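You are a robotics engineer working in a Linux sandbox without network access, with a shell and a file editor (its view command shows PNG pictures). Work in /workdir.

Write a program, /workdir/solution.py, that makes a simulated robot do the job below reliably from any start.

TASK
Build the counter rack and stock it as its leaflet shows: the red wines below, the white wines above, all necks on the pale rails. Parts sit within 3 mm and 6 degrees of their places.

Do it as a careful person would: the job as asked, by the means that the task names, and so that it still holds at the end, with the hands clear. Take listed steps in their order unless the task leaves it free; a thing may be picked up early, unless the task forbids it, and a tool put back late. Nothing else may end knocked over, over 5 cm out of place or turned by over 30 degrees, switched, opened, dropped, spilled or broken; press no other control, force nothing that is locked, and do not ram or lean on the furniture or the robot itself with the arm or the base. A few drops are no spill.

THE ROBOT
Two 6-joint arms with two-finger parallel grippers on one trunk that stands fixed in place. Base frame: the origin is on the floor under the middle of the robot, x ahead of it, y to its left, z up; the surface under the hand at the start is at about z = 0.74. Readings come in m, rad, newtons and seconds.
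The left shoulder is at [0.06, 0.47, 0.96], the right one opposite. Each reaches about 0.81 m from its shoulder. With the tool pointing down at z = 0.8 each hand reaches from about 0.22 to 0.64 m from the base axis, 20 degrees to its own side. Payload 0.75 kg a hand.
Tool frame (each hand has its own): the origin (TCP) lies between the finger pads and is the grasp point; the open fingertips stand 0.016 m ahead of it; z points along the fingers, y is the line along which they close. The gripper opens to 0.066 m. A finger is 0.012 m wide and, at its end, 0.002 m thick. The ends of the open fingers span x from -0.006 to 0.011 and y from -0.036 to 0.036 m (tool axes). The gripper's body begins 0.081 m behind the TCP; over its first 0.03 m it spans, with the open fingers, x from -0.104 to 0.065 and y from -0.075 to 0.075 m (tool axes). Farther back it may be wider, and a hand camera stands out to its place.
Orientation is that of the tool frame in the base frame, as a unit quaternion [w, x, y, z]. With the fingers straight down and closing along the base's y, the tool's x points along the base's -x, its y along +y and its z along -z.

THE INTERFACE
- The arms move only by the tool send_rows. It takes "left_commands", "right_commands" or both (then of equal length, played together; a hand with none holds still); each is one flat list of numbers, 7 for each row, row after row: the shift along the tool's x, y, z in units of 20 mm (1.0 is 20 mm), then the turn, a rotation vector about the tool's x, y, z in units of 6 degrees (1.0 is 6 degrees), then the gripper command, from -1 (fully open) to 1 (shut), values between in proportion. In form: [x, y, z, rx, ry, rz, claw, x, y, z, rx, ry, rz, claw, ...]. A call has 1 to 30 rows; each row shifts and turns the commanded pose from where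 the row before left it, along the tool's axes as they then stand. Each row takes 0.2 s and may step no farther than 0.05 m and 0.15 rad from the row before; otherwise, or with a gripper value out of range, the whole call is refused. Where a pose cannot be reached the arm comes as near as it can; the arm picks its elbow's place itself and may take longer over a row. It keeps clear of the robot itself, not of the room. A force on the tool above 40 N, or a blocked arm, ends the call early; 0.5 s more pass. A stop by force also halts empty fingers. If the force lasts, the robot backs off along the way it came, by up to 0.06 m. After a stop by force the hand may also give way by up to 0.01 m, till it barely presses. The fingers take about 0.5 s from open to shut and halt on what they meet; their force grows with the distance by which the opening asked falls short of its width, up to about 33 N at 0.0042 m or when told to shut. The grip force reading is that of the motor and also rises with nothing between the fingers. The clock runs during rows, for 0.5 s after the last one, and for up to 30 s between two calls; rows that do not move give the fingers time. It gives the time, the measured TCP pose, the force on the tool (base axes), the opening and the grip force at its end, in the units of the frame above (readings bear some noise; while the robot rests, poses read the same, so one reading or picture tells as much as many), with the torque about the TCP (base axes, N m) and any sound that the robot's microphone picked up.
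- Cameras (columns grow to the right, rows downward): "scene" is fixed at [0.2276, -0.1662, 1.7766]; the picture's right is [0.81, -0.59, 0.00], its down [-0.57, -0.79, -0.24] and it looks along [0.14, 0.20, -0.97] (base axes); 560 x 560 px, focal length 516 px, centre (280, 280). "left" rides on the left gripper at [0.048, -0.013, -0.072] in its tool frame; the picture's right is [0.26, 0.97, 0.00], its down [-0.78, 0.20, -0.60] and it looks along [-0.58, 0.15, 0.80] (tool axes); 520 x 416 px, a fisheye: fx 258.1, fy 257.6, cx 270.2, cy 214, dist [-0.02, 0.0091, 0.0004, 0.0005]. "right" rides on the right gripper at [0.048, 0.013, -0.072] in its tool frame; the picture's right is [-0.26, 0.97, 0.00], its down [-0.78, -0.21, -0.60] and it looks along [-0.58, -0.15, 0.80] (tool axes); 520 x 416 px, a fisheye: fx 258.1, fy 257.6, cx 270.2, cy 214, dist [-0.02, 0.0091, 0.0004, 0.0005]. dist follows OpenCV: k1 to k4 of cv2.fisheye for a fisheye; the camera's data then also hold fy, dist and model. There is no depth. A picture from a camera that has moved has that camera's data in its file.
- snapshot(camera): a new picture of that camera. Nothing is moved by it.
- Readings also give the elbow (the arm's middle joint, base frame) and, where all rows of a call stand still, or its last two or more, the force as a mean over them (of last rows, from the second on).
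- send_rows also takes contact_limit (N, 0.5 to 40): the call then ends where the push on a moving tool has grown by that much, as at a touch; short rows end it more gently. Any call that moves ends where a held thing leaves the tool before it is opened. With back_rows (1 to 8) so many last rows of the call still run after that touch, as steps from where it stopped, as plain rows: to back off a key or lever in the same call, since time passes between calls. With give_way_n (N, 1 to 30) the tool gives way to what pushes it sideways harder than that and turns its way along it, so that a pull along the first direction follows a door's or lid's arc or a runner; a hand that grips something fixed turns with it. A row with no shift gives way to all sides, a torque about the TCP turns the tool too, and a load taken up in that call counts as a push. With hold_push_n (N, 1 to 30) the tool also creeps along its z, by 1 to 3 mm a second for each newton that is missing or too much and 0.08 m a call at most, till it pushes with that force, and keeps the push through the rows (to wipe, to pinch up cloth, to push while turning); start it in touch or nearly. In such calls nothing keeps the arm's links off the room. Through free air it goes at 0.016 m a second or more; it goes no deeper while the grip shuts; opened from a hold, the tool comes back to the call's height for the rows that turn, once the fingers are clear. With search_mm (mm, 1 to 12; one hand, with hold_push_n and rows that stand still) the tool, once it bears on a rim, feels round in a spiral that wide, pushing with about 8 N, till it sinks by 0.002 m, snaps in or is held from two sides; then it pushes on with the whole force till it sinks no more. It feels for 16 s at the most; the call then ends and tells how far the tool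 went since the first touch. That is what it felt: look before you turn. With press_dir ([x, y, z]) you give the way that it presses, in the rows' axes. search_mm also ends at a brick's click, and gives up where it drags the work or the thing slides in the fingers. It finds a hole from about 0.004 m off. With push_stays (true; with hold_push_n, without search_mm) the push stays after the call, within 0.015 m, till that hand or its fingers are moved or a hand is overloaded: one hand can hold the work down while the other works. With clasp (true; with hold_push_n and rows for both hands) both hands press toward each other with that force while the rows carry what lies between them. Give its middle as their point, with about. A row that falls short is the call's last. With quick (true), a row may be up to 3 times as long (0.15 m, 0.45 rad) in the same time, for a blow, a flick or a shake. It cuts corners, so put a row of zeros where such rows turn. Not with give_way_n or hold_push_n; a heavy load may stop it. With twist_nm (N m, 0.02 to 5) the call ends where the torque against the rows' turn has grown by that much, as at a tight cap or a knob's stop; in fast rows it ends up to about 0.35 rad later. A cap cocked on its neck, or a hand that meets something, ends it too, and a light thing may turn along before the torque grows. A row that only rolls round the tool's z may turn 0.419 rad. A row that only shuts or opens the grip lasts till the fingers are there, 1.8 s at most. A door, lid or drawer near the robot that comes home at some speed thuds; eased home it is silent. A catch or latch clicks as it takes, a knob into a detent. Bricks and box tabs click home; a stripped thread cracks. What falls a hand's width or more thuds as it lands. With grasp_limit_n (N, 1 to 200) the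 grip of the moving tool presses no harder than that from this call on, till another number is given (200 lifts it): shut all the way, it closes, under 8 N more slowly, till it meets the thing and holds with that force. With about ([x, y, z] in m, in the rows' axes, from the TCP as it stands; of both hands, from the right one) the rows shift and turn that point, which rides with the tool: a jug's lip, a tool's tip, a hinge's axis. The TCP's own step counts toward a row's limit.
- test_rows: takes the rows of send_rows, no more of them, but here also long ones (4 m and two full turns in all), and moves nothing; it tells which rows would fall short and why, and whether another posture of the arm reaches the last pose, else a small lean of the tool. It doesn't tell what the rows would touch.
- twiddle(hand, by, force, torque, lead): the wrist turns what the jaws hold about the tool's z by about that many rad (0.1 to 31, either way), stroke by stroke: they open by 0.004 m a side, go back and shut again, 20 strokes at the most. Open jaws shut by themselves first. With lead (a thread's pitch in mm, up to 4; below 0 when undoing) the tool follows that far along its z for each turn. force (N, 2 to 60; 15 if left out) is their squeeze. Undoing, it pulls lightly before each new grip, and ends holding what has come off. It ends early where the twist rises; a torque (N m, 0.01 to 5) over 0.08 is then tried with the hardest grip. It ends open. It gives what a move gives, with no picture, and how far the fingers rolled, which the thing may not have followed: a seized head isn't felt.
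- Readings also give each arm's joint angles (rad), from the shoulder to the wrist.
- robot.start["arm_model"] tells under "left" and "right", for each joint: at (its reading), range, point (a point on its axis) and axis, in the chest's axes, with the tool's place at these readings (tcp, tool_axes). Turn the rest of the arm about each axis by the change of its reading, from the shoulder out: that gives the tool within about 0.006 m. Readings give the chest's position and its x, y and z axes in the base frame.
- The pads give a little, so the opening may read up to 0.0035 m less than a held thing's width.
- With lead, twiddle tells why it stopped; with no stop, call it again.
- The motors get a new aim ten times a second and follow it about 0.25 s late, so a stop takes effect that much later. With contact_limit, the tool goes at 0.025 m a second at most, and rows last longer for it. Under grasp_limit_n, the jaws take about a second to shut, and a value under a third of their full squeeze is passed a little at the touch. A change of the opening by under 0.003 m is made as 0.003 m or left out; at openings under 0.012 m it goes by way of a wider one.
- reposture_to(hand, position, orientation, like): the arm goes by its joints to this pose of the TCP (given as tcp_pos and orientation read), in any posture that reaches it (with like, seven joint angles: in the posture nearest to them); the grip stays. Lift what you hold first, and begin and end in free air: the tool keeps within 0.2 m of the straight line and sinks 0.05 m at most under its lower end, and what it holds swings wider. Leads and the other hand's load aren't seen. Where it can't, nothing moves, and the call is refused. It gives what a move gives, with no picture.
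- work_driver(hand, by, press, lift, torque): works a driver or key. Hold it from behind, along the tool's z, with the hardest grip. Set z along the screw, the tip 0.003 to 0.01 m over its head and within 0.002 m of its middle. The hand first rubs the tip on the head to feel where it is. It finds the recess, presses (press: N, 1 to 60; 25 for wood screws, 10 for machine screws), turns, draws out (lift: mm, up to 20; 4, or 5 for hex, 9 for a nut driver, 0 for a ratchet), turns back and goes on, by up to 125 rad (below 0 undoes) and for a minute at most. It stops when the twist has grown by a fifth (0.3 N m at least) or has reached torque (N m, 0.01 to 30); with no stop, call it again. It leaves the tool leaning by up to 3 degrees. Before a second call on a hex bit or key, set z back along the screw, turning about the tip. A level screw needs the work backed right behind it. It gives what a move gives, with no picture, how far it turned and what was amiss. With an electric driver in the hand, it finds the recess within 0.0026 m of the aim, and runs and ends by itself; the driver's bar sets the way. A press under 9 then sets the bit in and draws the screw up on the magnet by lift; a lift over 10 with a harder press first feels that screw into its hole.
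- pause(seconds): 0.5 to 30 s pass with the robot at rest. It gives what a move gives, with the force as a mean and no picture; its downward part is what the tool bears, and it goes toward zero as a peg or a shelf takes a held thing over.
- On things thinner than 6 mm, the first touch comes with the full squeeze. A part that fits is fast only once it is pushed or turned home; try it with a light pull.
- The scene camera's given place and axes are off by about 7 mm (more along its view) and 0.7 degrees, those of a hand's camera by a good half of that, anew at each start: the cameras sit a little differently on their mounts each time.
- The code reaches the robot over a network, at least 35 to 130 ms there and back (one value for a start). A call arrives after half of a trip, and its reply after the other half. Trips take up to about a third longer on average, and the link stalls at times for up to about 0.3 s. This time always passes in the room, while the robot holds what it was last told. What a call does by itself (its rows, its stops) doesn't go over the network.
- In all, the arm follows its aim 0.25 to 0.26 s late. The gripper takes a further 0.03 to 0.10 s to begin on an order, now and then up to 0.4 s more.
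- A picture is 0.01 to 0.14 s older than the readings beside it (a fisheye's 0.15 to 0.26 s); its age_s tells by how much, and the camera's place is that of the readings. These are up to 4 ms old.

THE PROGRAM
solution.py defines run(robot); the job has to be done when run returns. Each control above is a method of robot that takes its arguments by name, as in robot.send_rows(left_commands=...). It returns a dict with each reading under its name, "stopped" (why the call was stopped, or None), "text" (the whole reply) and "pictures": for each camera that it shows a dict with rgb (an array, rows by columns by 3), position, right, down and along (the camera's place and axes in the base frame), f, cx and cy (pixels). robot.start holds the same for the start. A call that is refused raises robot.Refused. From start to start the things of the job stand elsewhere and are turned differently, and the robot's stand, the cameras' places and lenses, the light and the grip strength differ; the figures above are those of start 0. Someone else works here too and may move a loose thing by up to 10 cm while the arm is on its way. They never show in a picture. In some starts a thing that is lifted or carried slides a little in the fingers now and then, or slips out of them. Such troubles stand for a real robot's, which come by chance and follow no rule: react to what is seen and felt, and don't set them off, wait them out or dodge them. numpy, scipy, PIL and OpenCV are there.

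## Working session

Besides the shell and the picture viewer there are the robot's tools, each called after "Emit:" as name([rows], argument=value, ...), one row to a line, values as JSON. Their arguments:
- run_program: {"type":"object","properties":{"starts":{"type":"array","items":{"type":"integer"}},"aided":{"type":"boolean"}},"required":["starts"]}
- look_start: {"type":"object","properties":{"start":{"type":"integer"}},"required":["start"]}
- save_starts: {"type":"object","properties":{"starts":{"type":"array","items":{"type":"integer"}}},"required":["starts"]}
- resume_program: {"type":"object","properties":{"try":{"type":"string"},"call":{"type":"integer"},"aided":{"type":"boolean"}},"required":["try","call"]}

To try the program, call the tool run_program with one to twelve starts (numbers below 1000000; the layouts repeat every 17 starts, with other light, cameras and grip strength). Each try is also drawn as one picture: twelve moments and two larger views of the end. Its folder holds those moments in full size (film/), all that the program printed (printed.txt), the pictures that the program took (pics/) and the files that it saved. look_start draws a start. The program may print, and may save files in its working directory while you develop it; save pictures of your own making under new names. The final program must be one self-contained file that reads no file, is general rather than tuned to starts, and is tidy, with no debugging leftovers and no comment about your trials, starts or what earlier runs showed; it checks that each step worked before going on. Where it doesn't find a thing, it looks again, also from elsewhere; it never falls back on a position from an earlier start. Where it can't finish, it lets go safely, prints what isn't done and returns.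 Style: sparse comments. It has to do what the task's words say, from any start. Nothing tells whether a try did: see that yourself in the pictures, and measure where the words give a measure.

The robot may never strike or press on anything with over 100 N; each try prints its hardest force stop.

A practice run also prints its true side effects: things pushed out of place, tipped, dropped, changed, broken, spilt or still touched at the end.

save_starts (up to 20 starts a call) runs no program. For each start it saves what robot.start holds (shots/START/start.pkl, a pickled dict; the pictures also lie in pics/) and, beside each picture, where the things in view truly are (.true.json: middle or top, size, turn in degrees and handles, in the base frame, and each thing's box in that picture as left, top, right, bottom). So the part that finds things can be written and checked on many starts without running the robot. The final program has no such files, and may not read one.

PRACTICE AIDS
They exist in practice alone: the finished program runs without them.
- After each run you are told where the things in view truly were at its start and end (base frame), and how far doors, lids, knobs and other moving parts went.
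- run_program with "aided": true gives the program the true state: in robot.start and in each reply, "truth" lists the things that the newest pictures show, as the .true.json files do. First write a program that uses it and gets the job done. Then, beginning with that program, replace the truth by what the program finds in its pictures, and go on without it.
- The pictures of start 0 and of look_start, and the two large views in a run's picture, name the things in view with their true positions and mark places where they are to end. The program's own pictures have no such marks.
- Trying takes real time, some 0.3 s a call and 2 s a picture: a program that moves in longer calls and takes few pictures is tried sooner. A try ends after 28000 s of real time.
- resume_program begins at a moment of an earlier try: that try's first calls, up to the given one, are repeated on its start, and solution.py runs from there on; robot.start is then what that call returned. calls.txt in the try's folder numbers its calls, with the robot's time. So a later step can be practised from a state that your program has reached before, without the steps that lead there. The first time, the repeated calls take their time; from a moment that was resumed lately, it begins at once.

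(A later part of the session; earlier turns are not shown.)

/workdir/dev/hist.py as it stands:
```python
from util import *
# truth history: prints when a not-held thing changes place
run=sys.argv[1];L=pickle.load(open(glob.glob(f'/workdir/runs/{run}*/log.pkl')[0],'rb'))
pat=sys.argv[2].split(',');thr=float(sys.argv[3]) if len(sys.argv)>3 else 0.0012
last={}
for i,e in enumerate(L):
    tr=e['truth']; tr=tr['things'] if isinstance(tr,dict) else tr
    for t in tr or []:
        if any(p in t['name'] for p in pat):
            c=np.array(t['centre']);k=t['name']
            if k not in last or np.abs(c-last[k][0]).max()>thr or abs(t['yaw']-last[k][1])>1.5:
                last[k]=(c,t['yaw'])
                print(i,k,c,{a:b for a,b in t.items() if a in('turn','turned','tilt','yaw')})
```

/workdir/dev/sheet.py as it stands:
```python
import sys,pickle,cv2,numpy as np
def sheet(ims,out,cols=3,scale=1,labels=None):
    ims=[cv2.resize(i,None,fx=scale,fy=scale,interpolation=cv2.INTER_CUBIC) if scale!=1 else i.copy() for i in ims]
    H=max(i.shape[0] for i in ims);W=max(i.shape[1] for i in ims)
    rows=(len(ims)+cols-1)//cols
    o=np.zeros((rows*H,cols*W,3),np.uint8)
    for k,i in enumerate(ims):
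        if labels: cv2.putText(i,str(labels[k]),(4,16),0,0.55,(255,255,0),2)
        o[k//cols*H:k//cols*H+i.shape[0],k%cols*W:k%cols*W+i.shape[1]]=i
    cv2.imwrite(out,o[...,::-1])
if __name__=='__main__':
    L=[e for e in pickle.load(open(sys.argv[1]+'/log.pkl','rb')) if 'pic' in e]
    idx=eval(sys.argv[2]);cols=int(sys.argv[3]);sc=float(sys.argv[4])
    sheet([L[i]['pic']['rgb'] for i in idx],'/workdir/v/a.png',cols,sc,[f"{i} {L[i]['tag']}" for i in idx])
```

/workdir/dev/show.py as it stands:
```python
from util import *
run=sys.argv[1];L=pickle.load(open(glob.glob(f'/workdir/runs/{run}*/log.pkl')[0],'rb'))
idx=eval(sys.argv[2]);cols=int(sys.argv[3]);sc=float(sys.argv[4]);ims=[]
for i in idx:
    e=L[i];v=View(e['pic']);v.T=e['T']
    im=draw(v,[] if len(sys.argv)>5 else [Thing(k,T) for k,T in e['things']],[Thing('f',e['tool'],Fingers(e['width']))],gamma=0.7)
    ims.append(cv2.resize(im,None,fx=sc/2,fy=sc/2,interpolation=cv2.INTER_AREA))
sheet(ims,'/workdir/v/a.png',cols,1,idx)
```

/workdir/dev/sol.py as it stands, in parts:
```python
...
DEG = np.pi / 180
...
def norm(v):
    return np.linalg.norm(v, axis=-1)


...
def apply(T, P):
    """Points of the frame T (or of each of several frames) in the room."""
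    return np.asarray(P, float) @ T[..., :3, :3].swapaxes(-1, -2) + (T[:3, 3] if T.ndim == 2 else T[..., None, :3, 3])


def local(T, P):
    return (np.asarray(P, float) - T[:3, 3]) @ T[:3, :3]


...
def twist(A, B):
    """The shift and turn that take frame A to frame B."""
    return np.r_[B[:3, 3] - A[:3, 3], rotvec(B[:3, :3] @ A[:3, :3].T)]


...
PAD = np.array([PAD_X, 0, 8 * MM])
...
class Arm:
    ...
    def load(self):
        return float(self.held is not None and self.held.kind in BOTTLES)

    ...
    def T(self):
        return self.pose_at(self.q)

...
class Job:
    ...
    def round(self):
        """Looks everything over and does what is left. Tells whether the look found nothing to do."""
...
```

```bash
cd /workdir/runs && grep -h -c "" 024*/trace.txt; for d in 024*; do echo $d; grep "EXP" $d/trace.txt | cut -c8-200; done; cd ../dev; python hist.py 023_start45 base 0.0005; n=$(grep -n "TAKE post" ../runs/023_start45/trace.txt | head -1 | cut -d: -f1); awk -v n=$n 'NR>n && /SINK/{f=1} f{print} f&&/JUDGE/{exit}' ../runs/023_start45/trace.txt | cut -c1-175 | sed 's/board 0...//; s/ c[0-9]* / /'
```

```text
323
415
189
301
024_start34
EXP h 1.5 tilt 0 ax 0 soft 0: est h 1.4 true (1, [0.311, 0.089, 0.813]) | open (0, [0.311, 0.089, 0.812], [0.369, 0.0, 0.77])
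EXP h 2.5 tilt 0 ax 0 soft 0: est h 3.5 true (0, [0.311, 0.089, 0.815]) | open (0, [0.311, 0.089, 0.812], [0.369, 0.0, 0.77])
EXP h 3.5 tilt 0 ax 0 soft 0: est h 3.3 true (1, [0.312, 0.089, 0.816]) | open (0, [0.306, 0.084, 0.812], [0.365, -0.003, 0.77])
EXP h 1.5 tilt 0 ax 0 soft 0: est h 3.4 true (1, [0.305, 0.083, 0.816]) | open (0, [0.305, 0.083, 0.812], [0.364, -0.004, 0.77])
EXP h 2.5 tilt 0 ax 0 soft 0: est h 4.0 true (0, [0.304, 0.082, 0.815]) | open (0, [0.304, 0.082, 0.812], [0.364, -0.005, 0.77])
EXP h 3.5 tilt 0 ax 0 soft 0: est h 5.1 true (1, [0.304, 0.082, 0.817]) | open (0, [0.304, 0.082, 0.812], [0.364, -0.005, 0.77])
EXP h 0.5 tilt 2 ax 1 soft 2: est h 1.2 true (2, [0.304, 0.082, 0.813]) | soft (4, [0.304, 0.084, 0.813]) w 17.5 | open (64, [0.297, 0.057, 0.808], [0.364, -0.005, 0.77])
024_start36
EXP h 1.5 tilt 0 ax 0 soft 0: est h 1.5 true (1, [0.427, -0.061, 0.814]) | open (0, [0.427, -0.061, 0.812], [0.369, -0.15, 0.77])
EXP h 2.5 tilt 0 ax 0 soft 0: est h 2.1 true (1, [0.427, -0.061, 0.814]) | open (0, [0.427, -0.061, 0.812], [0.369, -0.15, 0.77])
EXP h 3.5 tilt 0 ax 0 soft 0: est h 5.1 true (0, [0.426, -0.061, 0.817]) | open (0, [0.426, -0.061, 0.812], [0.369, -0.15, 0.77])
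EXP h 1.5 tilt 0 ax 0 soft 0: est h 1.0 true (1, [0.427, -0.06, 0.813]) | open (0, [0.427, -0.06, 0.812], [0.369, -0.15, 0.77])
EXP h 2.5 tilt 0 ax 0 soft 0: est h 3.6 true (0, [0.427, -0.06, 0.816]) | open (0, [0.427, -0.06, 0.812], [0.369, -0.15, 0.77])
EXP h 3.5 tilt 0 ax 0 soft 0: est h 4.6 true (1, [0.426, -0.061, 0.817]) | open (0, [0.427, -0.06, 0.812], [0.369, -0.15, 0.77])
EXP h 0.5 tilt 2 ax 1 soft 2: est h 0.9 true (0, [0.426, -0.061, 0.813]) | soft (1, [0.426, -0.061, 0.813]) w 17.9 | open (0, [0.426, -0.061, 0.812], [0.369, -0.15, 0.77])
EXP h 0.5 tilt -2 ax 1 soft 2: est h 1.2 true (0, [0.426, -0.06, 0.813]) | soft (0, [0.426, -0.06, 0.813]) w 17.9 | open (0, [0.426, -0.06, 0.812], [0.369, -0.149, 0.77])
EXP h 0.5 tilt 2 ax 0 soft 2: est h 0.5 true (1, [0.426, -0.061, 0.813]) | soft (1, [0.426, -0.06, 0.813]) w 17.9 | open (0, [0.426, -0.06, 0.812], [0.369, -0.149, 0.77])
EXP h 0.5 tilt -2 ax 0 soft 2: est h 0.9 true (1, [0.426, -0.06, 0.813]) | soft (1, [0.425, -0.06, 0.813]) w 17.7 | open (0, [0.425, -0.06, 0.812], [0.369, -0.15, 0.77])
EXP h 0.5 tilt 3 ax 1 soft 2: est h 1.0 true (3, [0.427, -0.06, 0.813]) | soft (3, [0.427, -0.06, 0.813]) w 17.7 | open (63, [0.4, -0.065, 0.781], [0.378, -0.152, 0.77])
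024_start45
EXP h 1.5 tilt 0 ax 0 soft 0: est h 2.5 true (5, [0.429, -0.091, 0.815]) | open (12, [0.439, -0.1, 0.818], [0.376, -0.007, 0.77])
024_start47
EXP h 1.5 tilt 0 ax 0 soft 0: est h 1.9 true (1, [0.362, 0.089, 0.814]) | open (1, [0.354, 0.092, 0.813], [0.413, 0.004, 0.77])
EXP h 2.5 tilt 0 ax 0 soft 0: est h 0.4 true (1, [0.354, 0.091, 0.813]) | open (0, [0.354, 0.091, 0.812], [0.413, 0.004, 0.77])
EXP h 3.5 tilt 0 ax 0 soft 0: est h 0.9 true (2, [0.355, 0.092, 0.814]) | open (0, [0.354, 0.091, 0.812], [0.413, 0.004, 0.77])
EXP h 1.5 tilt 0 ax 0 soft 0: est h 0.8 true (2, [0.354, 0.09, 0.813]) | open (0, [0.354, 0.091, 0.812], [0.413, 0.004, 0.77])
EXP h 2.5 tilt 0 ax 0 soft 0: est h 5.1 true (3, [0.354, 0.09, 0.817]) | open (0, [0.354, 0.091, 0.812], [0.413, 0.003, 0.77])
EXP h 3.5 tilt 0 ax 0 soft 0: est h 3.9 true (1, [0.354, 0.09, 0.816]) | open (12, [0.368, 0.111, 0.818], [0.418, 0.023, 0.77])
0 bottle rack base [0.369 0.    0.77 ] {'yaw': -90.0, 'tilt': 0}
68 bottle rack base [0.37 0.   0.77] {'yaw': -90.0, 'tilt': 0}
 180.3   SINK
 180.3   STEP 10.5
 181.6    follow 1 miss [-0.2 -0.3 0.6] [0 -3 2 -2 0 -5] F [-2 -2 2] w 16.9
 181.6 look 43 r 0.2s d[0.6 -0.1 0.5][-0.0 -0.1 0.0]  base 0.45/324 held 0.74/64 slid[0.1 0.0 -0.1][-0.2 0.2 -0.2] err[-0.3 -0.7 0.4] tilt 179
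 181.6   OFF [0.8 -0.5 11.9] miss 1.7 turn 0.7 aside [0.0 0.0]
 181.6   STEP 7.4
 182.9    follow 1 miss [1.3 -0.5 -0.1] [-2 1 -2 -0 -2 0] F [-6 -4 4] w 16.9
 182.9 look 44 r 0.2s d[-0.7 -0.2 -0.4][-0.0 0.2 0.0]  base 0.44/336 held 0.74/60 slid[0.0 -0.0 -0.1][-0.3 1.0 0.0] err[0.4 -0.9 0.4] tilt 179
 182.9   OFF [1.1 -1.5 6.9] miss 3.4 turn 1.0 aside [0.0 0.0]
 182.9   STEP 2.4
 184.2    follow 1 miss [0.3 -1.3 -1.4] [-2 2 0 -3 0 -1] F [-12 -7 4] w 16.9
 184.2 look 45 r 0.2s d[0.1 -0.3 0.3][-0.1 0.0 -0.0]  base 0.45/343 held 0.69/56 slid[-0.1 -0.0 0.1][-0.0 1.1 0.1] err[-0.1 -0.3 0.8] tilt 179
 184.2   OFF [0.8 -2.3 1.3] miss 4.3 turn 1.6 aside [0.0 0.0]
 184.2   STEP -1.5
 185.5    follow 1 miss [1.0 -1.6 2.4] [-3 -7 2 -4 2 12] F [0 -4 5] w 16.9
 185.5 look 46 r 0.2s d[-0.0 -0.2 -0.3][0.1 -0.0 -0.0]  base 0.45/340 held 0.66/54 slid[0.2 0.1 -0.3][0.1 -0.9 -0.1] err[0.6 -0.8 -0.1] tilt 178
 185.5   OFF [0.9 -1.8 0.4] miss 3.6 turn 0.4 aside [0.0 0.0]
 185.5   SUNK 0.4
 185.5   STEP -1.5
 186.8    follow 1 miss [0.8 -1.2 2.0] [-2 -5 0 -5 2 12] F [-4 -4 6] w 16.9
 186.8 look 47 r 0.2s d[-0.1 0.0 0.3][0.1 -0.1 0.0]  base 0.45/338 held 0.65/54 slid[-0.0 -0.0 0.1][-0.1 1.3 0.3] err[-0.2 -1.7 -0.1] tilt 178
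 186.8   OFF [1.1 -2.3 0.4] miss 4.6 turn 1.1 aside [0.0 0.0]
 186.8   STEP -1.5
 188.2    follow 1 miss [0.9 -1.3 2.1] [-3 -4 0 -1 4 11] F [-10 -6 6] w 16.9
 188.2 look 48 r 0.2s d[0.2 -0.2 -0.1][-0.1 0.1 -0.1]  base 0.43/339 held 0.67/54 slid[-0.0 -0.0 -0.0][0.1 0.8 0.1] err[-0.3 -0.9 -0.0] tilt 178
 188.2   OFF [1.1 -2.1 0.5] miss 4.3 turn 0.5 aside [0.0 0.0]
 188.2   STEP -1.5
 189.7    follow 1 miss [0.7 -1.0 1.8] [-2 -1 -4 -2 6 11] F [-6 -4 4] w 16.9
 189.7 look 49 r 0.2s d[0.3 -0.5 0.2][0.0 -0.0 -0.0]  base 0.45/340 held 0.66/55 slid[0.0 -0.0 -0.1][-0.1 1.2 -0.2] err[0.6 -1.2 0.0] tilt 177
 189.7   OFF [1.3 -2.3 0.5] miss 4.9 turn 0.3 aside [0.0 0.0]
 189.7   STEP -1.5
 190.9    follow 1 miss [1.3 -2.0 1.8] [-4 -5 0 -5 3 7] F [-0 -2 4] w 16.9
 190.9 look 50 r 0.2s d[-0.2 0.2 0.2][0.0 -0.0 -0.0]  base 0.43/339 held 0.71/45 slid[1.3 0.2 -1.4][-0.1 -0.3 -0.1] err[0.6 -3.0 -0.8] tilt 176
 190.9   OFF [1.9 -3.3 -0.3] miss 6.9 turn 1.2 aside [0.0 0.0]
 192.6 grip 31.9 -> 31.9
 194.9    follow 7 miss [-0.9 0.6 -1.4] [2 7 -7 -0 7 6] F [14 7 -8] w 31.9
 194.9 look 51 r 0.2s d[-0.3 -0.8 -0.1][0.0 0.0 0.0]  base 0.64/103 focus 0.68/70 moved[0.7 -1.7 0.4] err[0.0 -1.5 0.9] tilt 180
 194.9 JUDGE post [0.4 -1.6 0.4] 0.4 deg seated
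```

```bash
cd /workdir/dev && cat > t46.py <<'E'
from util import *
np.set_printoptions(precision=1,suppress=True)
L=pickle.load(open(glob.glob(f'/workdir/runs/{sys.argv[1]}*/log.pkl')[0],'rb'))
a,b=int(sys.argv[2]),int(sys.argv[3]);T0=L[a]['tool']
print('tool axes',T0[:3,:3].T.round(2).tolist())
for i in range(a,b+1):
    e=L[i];P=e['things'][-1][1];B=[T for k,T in e['things'] if k=='base'][0]
    near=min([t_ for t_ in e['truth'] if 'post' in t_['name']],key=lambda t_:norm(np.array(t_['centre'])-P[:3,3]))
    ax=P[:3,2]*np.sign(P[2,2])
    print(i,'tool rot',twist(T0,e['tool'])[3:]/DEG,'pad',local(B,apply(e['tool'],PAD))*1e3,'post axis',ax[:2]/DEG,'centre',local(B,P[:3,3])*1e3,near['centre'],near['tilt'],'base',B[:3,3]*1e3)
E
python t46.py 023_start45 41 50; python t46.py 023_start47 59 68; python show.py 023_start45 "[42,46,50,51]" 2 1.3
```

```text
tool axes [[0.24, -0.31, -0.92], [-0.8, -0.6, -0.01], [-0.55, 0.74, -0.39]]
41 tool rot [0. 0. 0.] pad [ 59.  -90.9  86.7] post axis [0.6 0.5] centre [ 57.8 -89.   80. ] [0.427, -0.089, 0.83] 180 base [362.3   5.9 750. ]
42 tool rot [ 0.6 -0.8  0.3] pad [ 59.4 -91.1  84.2] post axis [-0.2  0.1] centre [ 58.3 -89.1  77.5] [0.427, -0.089, 0.827] 179 base [362.2   5.9 750. ]
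43 tool rot [ 0.9 -1.1  0.6] pad [ 58.9 -91.5  81.1] post axis [-0.7 -0.2] centre [ 57.8 -89.6  74.4] [0.427, -0.089, 0.824] 179 base [362.2   6.  750. ]
44 tool rot [ 0.7 -0.2 -0.1] pad [ 59.5 -91.8  76.1] post axis [-0.4  1. ] centre [ 58.4 -89.9  69.4] [0.427, -0.089, 0.819] 179 base [362.    6.1 750. ]
45 tool rot [ 1.1  0.1 -0.2] pad [ 59.1 -92.4  70.4] post axis [-0.7  1.5] centre [ 57.9 -90.3  63.8] [0.427, -0.09, 0.813] 179 base [361.9   6.  750. ]
46 tool rot [ 1.8  0.8 -0.8] pad [ 59.7 -92.5  69.6] post axis [0.4 0. ] centre [ 58.6 -90.7  62.9] [0.427, -0.09, 0.813] 178 base [361.8   6.1 750. ]
47 tool rot [ 2.   1.3 -1.1] pad [ 60.  -92.6  69.6] post axis [0.4 1. ] centre [ 58.9 -90.7  62.9] [0.428, -0.089, 0.813] 178 base [361.8   6.1 750. ]
48 tool rot [ 3.3  1.6 -1.1] pad [ 59.9 -92.9  69.5] post axis [0.3 0.4] centre [ 58.7 -90.9  63. ] [0.428, -0.09, 0.813] 178 base [361.8   6.  750. ]
49 tool rot [ 4.4  1.9 -1. ] pad [ 59.8 -93.3  69.5] post axis [-0.3  0.1] centre [ 58.6 -91.2  63. ] [0.427, -0.09, 0.813] 177 base [361.8   5.9 750. ]
50 tool rot [ 5.3  2.4 -1.2] pad [ 59.9 -93.6  69.5] post axis [ 0.3 -1.1] centre [ 59.6 -93.   62.2] [0.428, -0.09, 0.813] 176 base [361.8   5.7 750. ]
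tool axes [[-0.29, 0.91, -0.29], [0.95, 0.31, -0.01], [0.08, -0.28, -0.96]]
59 tool rot [0. 0. 0.] pad [57.3 89.3 85.3] post axis [ 0.7 -0.4] centre [56.9 89.8 81.4] [0.476, 0.089, 0.83] 1 base [420.   11.1 750. ]
60 tool rot [0. 0. 0.] pad [57.7 89.  81.4] post axis [ 0.8 -0.6] centre [57.3 89.5 77.4] [0.477, 0.089, 0.826] 1 base [420.   11.2 750. ]
61 tool rot [-0.2  0.1 -0.5] pad [57.8 88.  75.7] post axis [ 0.9 -0.8] centre [57.4 88.5 71.7] [0.477, 0.088, 0.821] 2 base [419.9  11.2 750. ]
62 tool rot [ 0.1  0.4 -0.7] pad [57.6 88.5 69.4] post axis [ 0.9 -1.1] centre [57.3 89.  65.4] [0.477, 0.089, 0.814] 2 base [419.9  11.2 750. ]
63 tool rot [-0.1  0.2 -0.1] pad [58.4 87.7 67.8] post axis [ 1.3 -2.2] centre [58.1 88.2 63.7] [0.478, 0.088, 0.813] 3 base [419.8  11.3 750. ]
64 tool rot [-0.7 -0.2 -0.1] pad [59.  85.9 66.8] post axis [ 2.  -3.9] centre [58.4 87.4 64. ] [0.478, 0.087, 0.813] 5 base [419.9  11.2 750. ]
65 tool rot [-2.7 -2.6  0.1] pad [58.  86.4 66.7] post axis [ 0.2 -3. ] centre [57.5 88.  63.9] [0.477, 0.087, 0.813] 3 base [419.8  11.2 750. ]
66 tool rot [-3.9 -3.8  0.4] pad [57.5 86.8 66.6] post axis [-0.8 -2.3] centre [57.1 88.2 63.6] [0.477, 0.087, 0.813] 3 base [419.8  11.2 750. ]
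67 tool rot [-4.3 -4.1  0.3] pad [57.5 86.7 66.6] post axis [-1.  -2.5] centre [57.  88.3 63.7] [0.477, 0.087, 0.813] 3 base [419.7  11.2 750. ]
68 tool rot [-4.9 -4.2  0.5] pad [57.8 86.2 66.6] post axis [-0.6 -3.3] centre [57.1 88.1 63.9] [0.477, 0.087, 0.813] 4 base [419.7  11.1 750. ]
```

View /workdir/v/a.png

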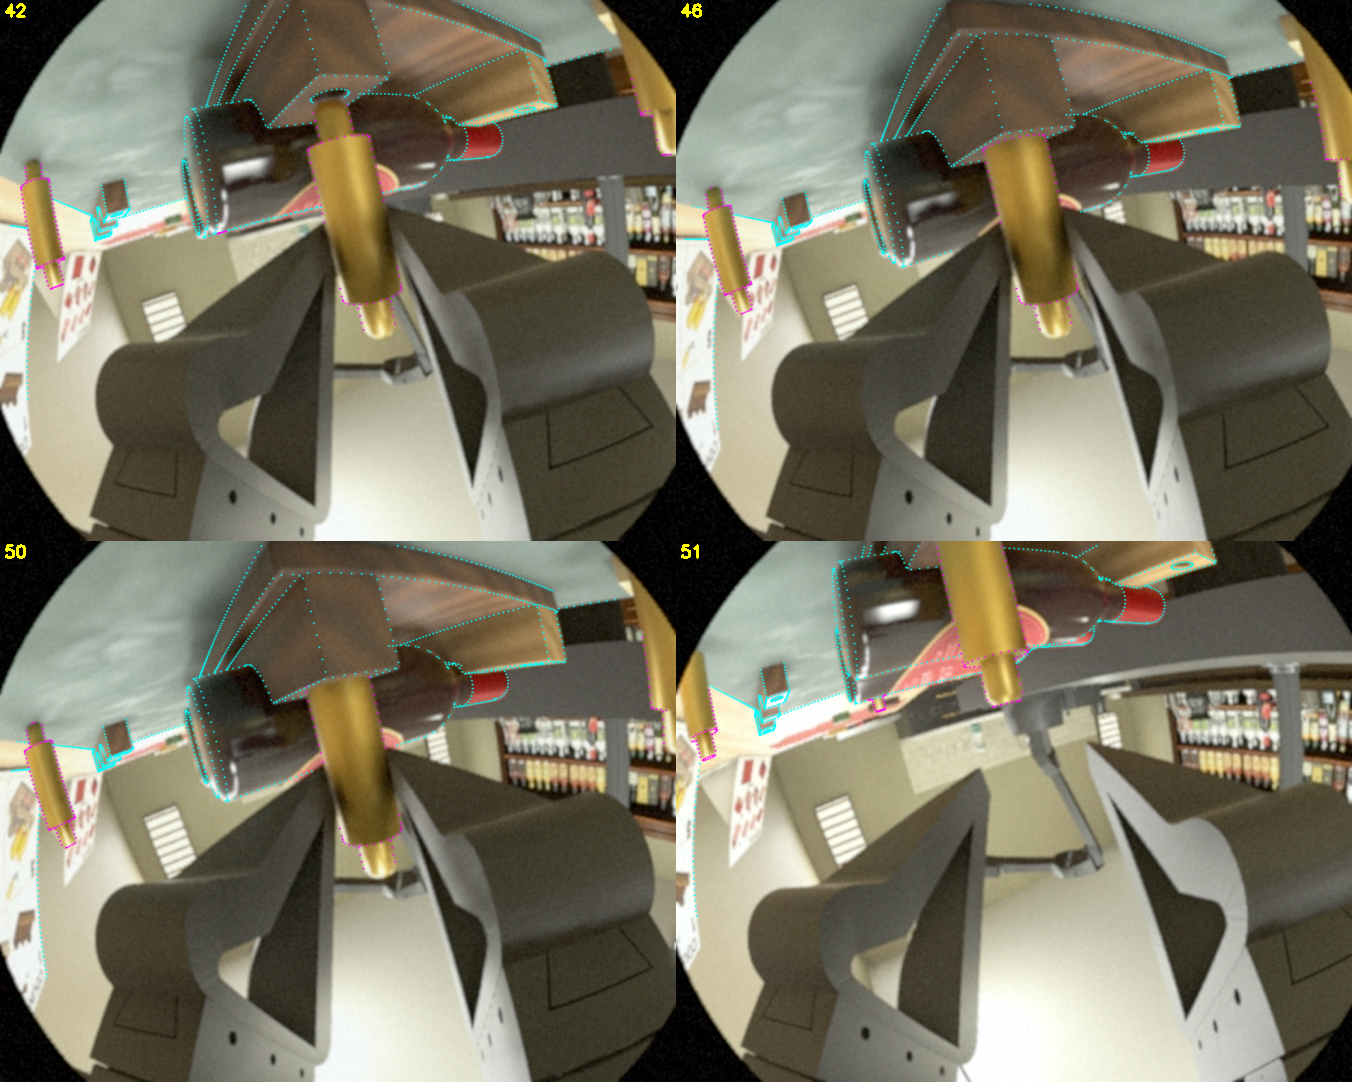

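```bash
cd /workdir/dev && wc -l src/*.py && cat src/70_job.py
```

```text
  121 src/10_geom.py
  325 src/20_shapes.py
  271 src/30_vision.py
  334 src/40_arm.py
  182 src/45_search.py
  289 src/50_cell.py
  148 src/60_plan.py
  361 src/70_job.py
 2031 total


# ---------------------------------------------------------------- setting down

# The points of a part that have to meet their marks.
LEADS = {"post": [(0, 0, -PIN_END)]}
LEADS.update(dict.fromkeys(RAILS, [(0, y, -RAIL_HALF[2]) for y in (-HOLE_Y, HOLE_Y)]))
LEADS.update(dict.fromkeys(BOTTLES, [(0, 0, z) for z in (-RAIL_X, RAIL_X)]))
STEP = 4.5 * MM
CATCH = 1.7 * MM  # how far off a pin still finds its hole


class Descent:
    """Lowers the held part in short steps, with a look after each. Heights count from where it is to rest."""

    def __init__(self, cell, move, pinned):
        self.cell, self.arm, self.part = cell, move.arm, move.part
        self.pose = inv(cell.base.T) @ move.end
        self.leads = local(move.end, apply(move.stop, LEADS[self.part.kind]))
        self.mouth = PIN if pinned else 1 * MM
        self.tolerance = np.array((0.55, 0.55, 1.5) if pinned else (0.8, 1.0, 1.5)) * MM
        self.aside = np.zeros(3)

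    @property
    def end(self):
        return self.cell.base.T @ self.pose

    @property
    def off(self):
        return apply(self.part.T, self.leads) - apply(self.end, self.leads)

    @property
    def height(self):
        return self.off[:, 2].max()

    @property
    def miss(self):
        """The worst sideways error, in tolerances."""
        return norm(((self.off - self.aside) / self.tolerance)[:, :2]).max()

    def tool(self, height):
        return shifted(self.end, height * EZ + self.aside) @ inv(self.arm.hold)

    def look(self, slack):
        self.cell.look(self.arm, self.part, spread((0.6 * slack, 0.2, 0.6 * slack), (0.4, slack, 0.4), self.arm.T[:3, :3]))

    def step(self, height):
        free = height > self.mouth
        self.arm.nudge(self.tool(height), apply(self.arm.hold, self.leads), self.tolerance, free)
        self.look(0.8 if free else 2)

    def line_up(self, rounds):
        """Comes down to just above the mouth. Only a steady way down is exact, so each new try begins higher up."""
        for attempt in range(rounds):
            self.arm.glide(self.tool(self.mouth + 3.3 * STEP), step=4 * MM)
            self.look(1.5)
            for _ in range(5):
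                if self.height > self.mouth + 4.2 * MM:
                    self.step(max(self.height - STEP, self.mouth + 2.5 * MM))
            if self.miss < 2 + 0.4 * attempt:
                return

    def sink(self, give):
        """Goes on down till the part rests or lags by more than give, which keeps the push at a few newtons."""
        aim = self.mouth + 1 * MM
        while aim > -2.5 * MM and self.height > 0.8 * MM:
            aim = max(min(self.height - STEP, aim - 2.3 * MM), -1.5 * MM if aim > -1 * MM else -3.5 * MM)
            self.step(aim)
            if self.height - aim > give + 2.5 * MM * (self.height < self.mouth - 3 * MM):
                return

    def insert(self):
        """Brings pins and holes together; each miss tells where the hole is not."""
        rng = np.random.default_rng(0)
        holes = (rng.normal(0, 0.7, (1500, 1, 2)) + rng.normal(0, 0.35, (1500, len(self.leads), 2))) * MM
        odds, choices = np.ones(len(holes)), grid(*[np.arange(-5, 6) * 0.5 * MM] * 2, [0])

        def caught(at):
            return 0.02 + 0.9 / (1 + np.exp((norm(holes - at[..., :2]) - 0.9 * CATCH) / (0.35 * MM)))

        for _ in range(7):
            self.line_up(3)
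            lined = self.off
            self.sink(5.5 * MM if len(self.leads) == 1 else 3.6 * MM)
            if self.height < 3 * MM:
                return self.straighten()
            tried = caught((lined + self.aside) / 2)
            odds *= np.where(self.off[:, 2] < self.mouth - 2 * MM, tried, 1 - tried).prod(1)
            self.aside = choices[(caught(choices[:, None, None]).prod(-1) @ odds).argmax()]
        raise Trouble("the %s part does not go in" % self.part.kind)

    def straighten(self):
        """Takes the strain off the pins before the fingers open."""
        for _ in range(4):
            if self.miss > 3 or off_place(self.part, self.end)[1] > 1.8 * DEG:
                self.step(-1.5 * MM)

    def lay(self, exact):
        for attempt in range(4):
            self.line_up(1 + 2 * exact)
            self.sink(4 * MM)
            if self.height > (3.5 if exact else 7) * MM:
                raise Trouble("the %s part does not come to rest" % self.part.kind)
            if not exact or abs(off_place(self.part, self.end)[0][2]) < (1.2 + 0.2 * attempt) * MM:
                return


# ---------------------------------------------------------------- the job

EASY, HARD = 5, 14  # costs of a move
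SETBACKS = 14


def off_place(part, T):
    """How far the part is from the pose, along the pose's axes, and the angle that matters for its kind."""
    turn = angle(part.axis, Thing(part.kind, T).axis)
    if part.kind not in BOTTLES:
        turn = min(turn, np.pi - turn)
    if part.kind in RAILS:
        turn = max(turn, angle(part.T[:3, 2], T[:3, 2]) / 3)
    return local(T, part.p), turn


class Job:
    def __init__(self, robot):
        self.cell = Cell(robot)
        self.tries = dict.fromkeys(SLOTS, 0)

    def ghosts(self, slots):
        return [Thing(slot.kind, self.cell.place(slot)) for slot in slots if not self.cell.occupant(slot)]

    def judge(self, part, along=2.5 * MM):
        """Notes the slot in which the part sits, as last seen. A bottle may lie off by so much along its axis."""
        part.seat = None
        for slot in SLOTS:
            if slot.kind == part.kind and not self.cell.occupant(slot):
                off, turn = off_place(part, self.cell.place(slot))
                if (norm(off[:2]) < 4 * MM and abs(off[2]) < (along if part.kind in BOTTLES else 4 * MM)
                        and turn < (5 if part.kind == "post" else 2.5) * DEG):
                    part.seat = slot
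        self.cell.tidy(part)

    def take(self, move, giver=None):
        cell, arm, part = self.cell, move.arm, move.part

        def above(height):
            T = part.T @ move.approach
            return shifted(T, height * way_out(T))

        def look(doubt):
            cell.look(arm, part, spread(doubt, 0.5 * doubt) if giver else rest_spread(part, cell.board, doubt))

        if not giver:
            cell.park(cell.other(arm))
        arm.opening = opening_for(move.width)
        cell.route(arm, above(HOVER))
        for doubt in (3.5, 1.5):
            look(doubt)
            if norm(twist(arm.T, above(HOVER)) * (1, 1, 0.3, 0.1, 0.1, 0.1)) < 3 * MM:
                break
            arm.glide(above(HOVER))
        cell.shunned.append(above(0))
        arm.glide(above(22 * MM))
        arm.settle(above(20 * MM), np.array([2, 2, 5]) * MM, 2)
        arm.glide(above(4 * MM))
        look(1.5)
        arm.settle(above(0), np.array([1.0, 1.0, 1.5]) * MM, 3)
        seen = inv(arm.T) @ part.T @ move.approach
        arm.grip(0)
        if not -6 * MM < arm.width - move.width < 9 * MM:
            raise Trouble("the fingers missed the %s part" % part.kind)
        arm.held, arm.grasp, part.seat = part, arm.width, None
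        slant = twist(move.grip, move.approach)[3:] @ EY * (part.kind in RAILS)
        d = twist(frame(PAD), seen @ frame(PAD)) * (1, 0, 1, 0, 1, 0)
        arm.hold = twisted(inv(move.grip), d, PAD) @ frame(R=ry(-slant / 2))
        if giver:
            self.let_go(giver)
            cell.park(giver)
        else:
            arm.glide(shifted(arm.T, 0.8 * HOVER * EZ), step=5 * MM)
        S = spread((1.2, 0.3, 1.2), (1, 2, 1), arm.T[:3, :3])
        S[3:] += np.outer((arm.T @ arm.hold)[:3, 1], np.r_[0, 0, 0, 0, 0, slant / 2])
        cell.look(arm, part, S)
        cell.shunned.pop()

    def let_go(self, arm):
        arm.held = None
        arm.grip(opening_for(arm.width + 2 * MM))
        arm.glide(shifted(arm.T, HOVER * way_out(arm.T)))

    def put(self, move, slot=None):
        """Sets the held part into the slot, or lays it down where the move ends."""
        cell, arm, part = self.cell, move.arm, move.part
        pinned = part.kind not in BOTTLES if slot else part.kind == "post" and abs(move.stop[2, 2]) > 0.9
        descent = Descent(cell, move, pinned)
        cell.shunned.append(descent.tool(0))
        cell.route(arm, descent.tool(descent.mouth + 32 * MM))
        descent.look(2)
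        if pinned:
            descent.insert()
        else:
            descent.lay(bool(slot))
        cell.shunned.pop()
        part.T = descent.end if slot or pinned else frame(move.end[:3, 3], levelled(Thing(part.kind, move.end)))
        self.let_go(arm)
        cell.look(arm, part, spread(1.2, 1) if slot or pinned else spread(4, 3))
        if slot:
            self.tries[slot] += 1
            if part.kind in BOTTLES and norm(off_place(part, cell.place(slot))[0][:2]) < 4 * MM:
                part.seat = slot
                cell.tidy(part)
                cell.look(arm, part, spread((1.5, 0.2, 0.1), 0.1))
            self.judge(part, (1.7 if self.tries[slot] < 3 else 2.5) * MM)

    def detour(self, part, slot, first):
        """The best first leg of a way to the slot, and the other hand's move if it has to take the part over.

        first gives the move that brings the part to a stop.
        """
        cell = self.cell
        fitting = slot or min((other for other in SLOTS if other.kind == part.kind), key=lambda other: norm(cell.place(other)[:3, 3] - part.p))
        goal = Stance(cell, part, cell.place(fitting), "seat")
        options = [(np.inf, None, None)]
        for T in free_places(cell, part, cell.things(part) + self.ghosts(SLOTS), False, 40):
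            move = first(T, "lay")
            if move.cost < np.inf:
                onward = Move(cell.arms, Stance(cell, part, T, "take"), goal).cost
                options.append((move.cost + min(onward, 100), move, None))
        if slot and part.kind in RAILS and min(option[0] for option in options) > 2 * HARD:
            for T in free_places(cell, part, cell.things(part), True, 150):
                move = first(T, "pass")
                if move.cost < np.inf:
                    things = cell.things(part) + [Thing("hand", T @ move.grip, Hand(move.width))]
                    onward = Move([cell.other(move.arm)], Stance(cell, part, T, "pass", things=things), goal)
                    options.append((move.cost + onward.cost, move, onward))
        return min(options, key=lambda option: option[0])

    def away(self, part, slot):
        source = Stance(self.cell, part, part.T, "take")
        return self.detour(part, slot, lambda T, purpose: Move(self.cell.arms, source, Stance(self.cell, part, T, purpose)))

    def deliver(self, arm, slot):
        """Brings the held part to the slot, or as far as it can get as it is held. With no slot, lays it down."""
        cell, part = self.cell, arm.held

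        def first(T, purpose):
            return Move([arm], Stance(cell, part, T, purpose, Grips([(inv(arm.hold), arm.width, 0)])))

        if slot:
            move = first(cell.place(slot), "seat")
            if move.cost < np.inf:
                return self.put(move, slot)
        _, move, onward = self.detour(part, slot, first)
        if not move:
            raise Trouble("no place to lay the %s part down" % part.kind)
        if not onward:
            return self.put(move)
        cell.route(arm, move.end @ move.grip)
        cell.look(arm, part, spread(1.2, 1.5))
        self.take(onward, arm)
        self.deliver(onward.arm, slot)

    def choose(self, step):
        """The next part to take, by its move, and the slot it is meant for."""
        cell = self.cell
        loose = [part for part in cell.parts if not part.seat and any(slot.kind == part.kind for slot in step)]
        empty = [slot for slot in step if not cell.occupant(slot)]
        for part in cell.parts:
            if not part.seat and clearance(apply(part.T, part.shape.skin), self.ghosts(step))[0].min() < 15 * MM:
                if part in loose:
                    loose = [part]
                    break
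                move = self.away(part, None)[1]
                if move:
                    return move, None
        sources = {part: Stance(cell, part, part.T, "take") for part in loose}
        moves = {(part, slot): Move(cell.arms, sources[part], Stance(cell, part, cell.place(slot), "seat"))
                 for part in loose for slot in empty if part.kind == slot.kind}
        if not moves:
            raise Trouble("a %s part is not to be found" % empty[0].kind)
        pairings = [[pair for pair in zip(order, empty) if pair in moves]
                    for order in itertools.permutations(loose + [None] * (len(empty) - len(loose)))]
        pairs = min(pairings, key=lambda pairing: sum(min(moves[pair].cost, 99) - 1000 for pair in pairing))
        easy = [pair for pair in pairs if moves[pair].cost < EASY]
        part, slot = max(easy, key=lambda pair: moves[pair].cost) if easy else min(pairs, key=lambda pair: moves[pair].cost)
        options = [(moves[part, slot].cost, moves[part, slot])]
        for sitter in [] if easy else [other for other in cell.parts if other.seat in step and other.kind == part.kind]:
            shift = Move(cell.arms, Stance(cell, sitter, sitter.T, "take"), Stance(cell, sitter, cell.place(slot), "seat"))
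            things = [thing for thing in cell.things(part) if thing is not sitter] + [Thing(part.kind, cell.place(slot))]
            refill = Move(cell.arms, sources[part], Stance(cell, part, cell.place(sitter.seat), "seat", things=things))
            options.append((shift.cost + refill.cost + 2, shift))
        if min(cost for cost, _ in options) > HARD:
            cost, move, _ = self.away(part, slot)
            options.append((cost + 4, move))
        cost, move = min(options, key=lambda option: option[0])
        if cost < np.inf:
            return move, slot
        neighbours = {other: other.distance(part.spine(1)).min() for other in cell.parts if other is not part and not other.seat}
        for other in sorted(neighbours, key=neighbours.get):
            move = self.away(other, None)[1] if neighbours[other] < 60 * MM else None
            if move:
                return move, None
        raise Trouble("a %s part is out of reach" % part.kind)

    def open_step(self):
        """The first step with an empty slot, apart from those that rails or bottles already cover."""
        occupant = self.cell.occupant
        covered = max([k for k in (2, 3) if any(map(occupant, STEPS[k]))], default=0)
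        return next((step for step in STEPS[covered:] if not all(map(occupant, step))), None)

    def free_hands(self):
        """Lays down whatever is still held and lifts the open hands."""
        cell = self.cell
        for arm in cell.arms:
            for attempt in range(4):
                try:
                    if arm.held and not arm.emptied:
                        arm.grip(0)
                    if arm.emptied:
                        cell.parts.remove(arm.held)
                        arm.held = None
                    if arm.held and attempt < 2:
                        arm.glide(shifted(arm.T, 25 * MM * EZ))
                        self.deliver(arm, None)
                    if arm.held:
                        gap = np.minimum(*clearance(apply(arm.T @ arm.hold, arm.held.shape.skin), cell.things(arm.held))).min()
                        arm.glide(shifted(arm.T, -gap * EZ), free=False)
                    if arm.T[2, 3] < BOARD_Z + 0.2 or arm.held:
                        self.let_go(arm)
                    break
                except Trouble as trouble:
                    print(trouble)

    def round(self):
        """Looks everything over and does what is left. Tells whether the look found nothing to do."""
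        self.cell.survey()
        for part in self.cell.parts:
            self.judge(part)
        for count in range(2 * len(SLOTS)):
            step = self.open_step()
            if not step:
                return count == 0
            move, slot = self.choose(step)
            self.take(move)
            self.deliver(move.arm, slot)
        return False

    def work(self):
        for _ in range(SETBACKS):
            try:
                if self.round():
                    break
            except Trouble as trouble:
                print(trouble)
                self.free_hands()
        left = [slot.kind for slot in SLOTS if not self.cell.occupant(slot)]
        print("not done, still to be set: " + ", ".join(left) if left else "the rack is built and stocked")


def run(robot):
    Job(robot).work()
```

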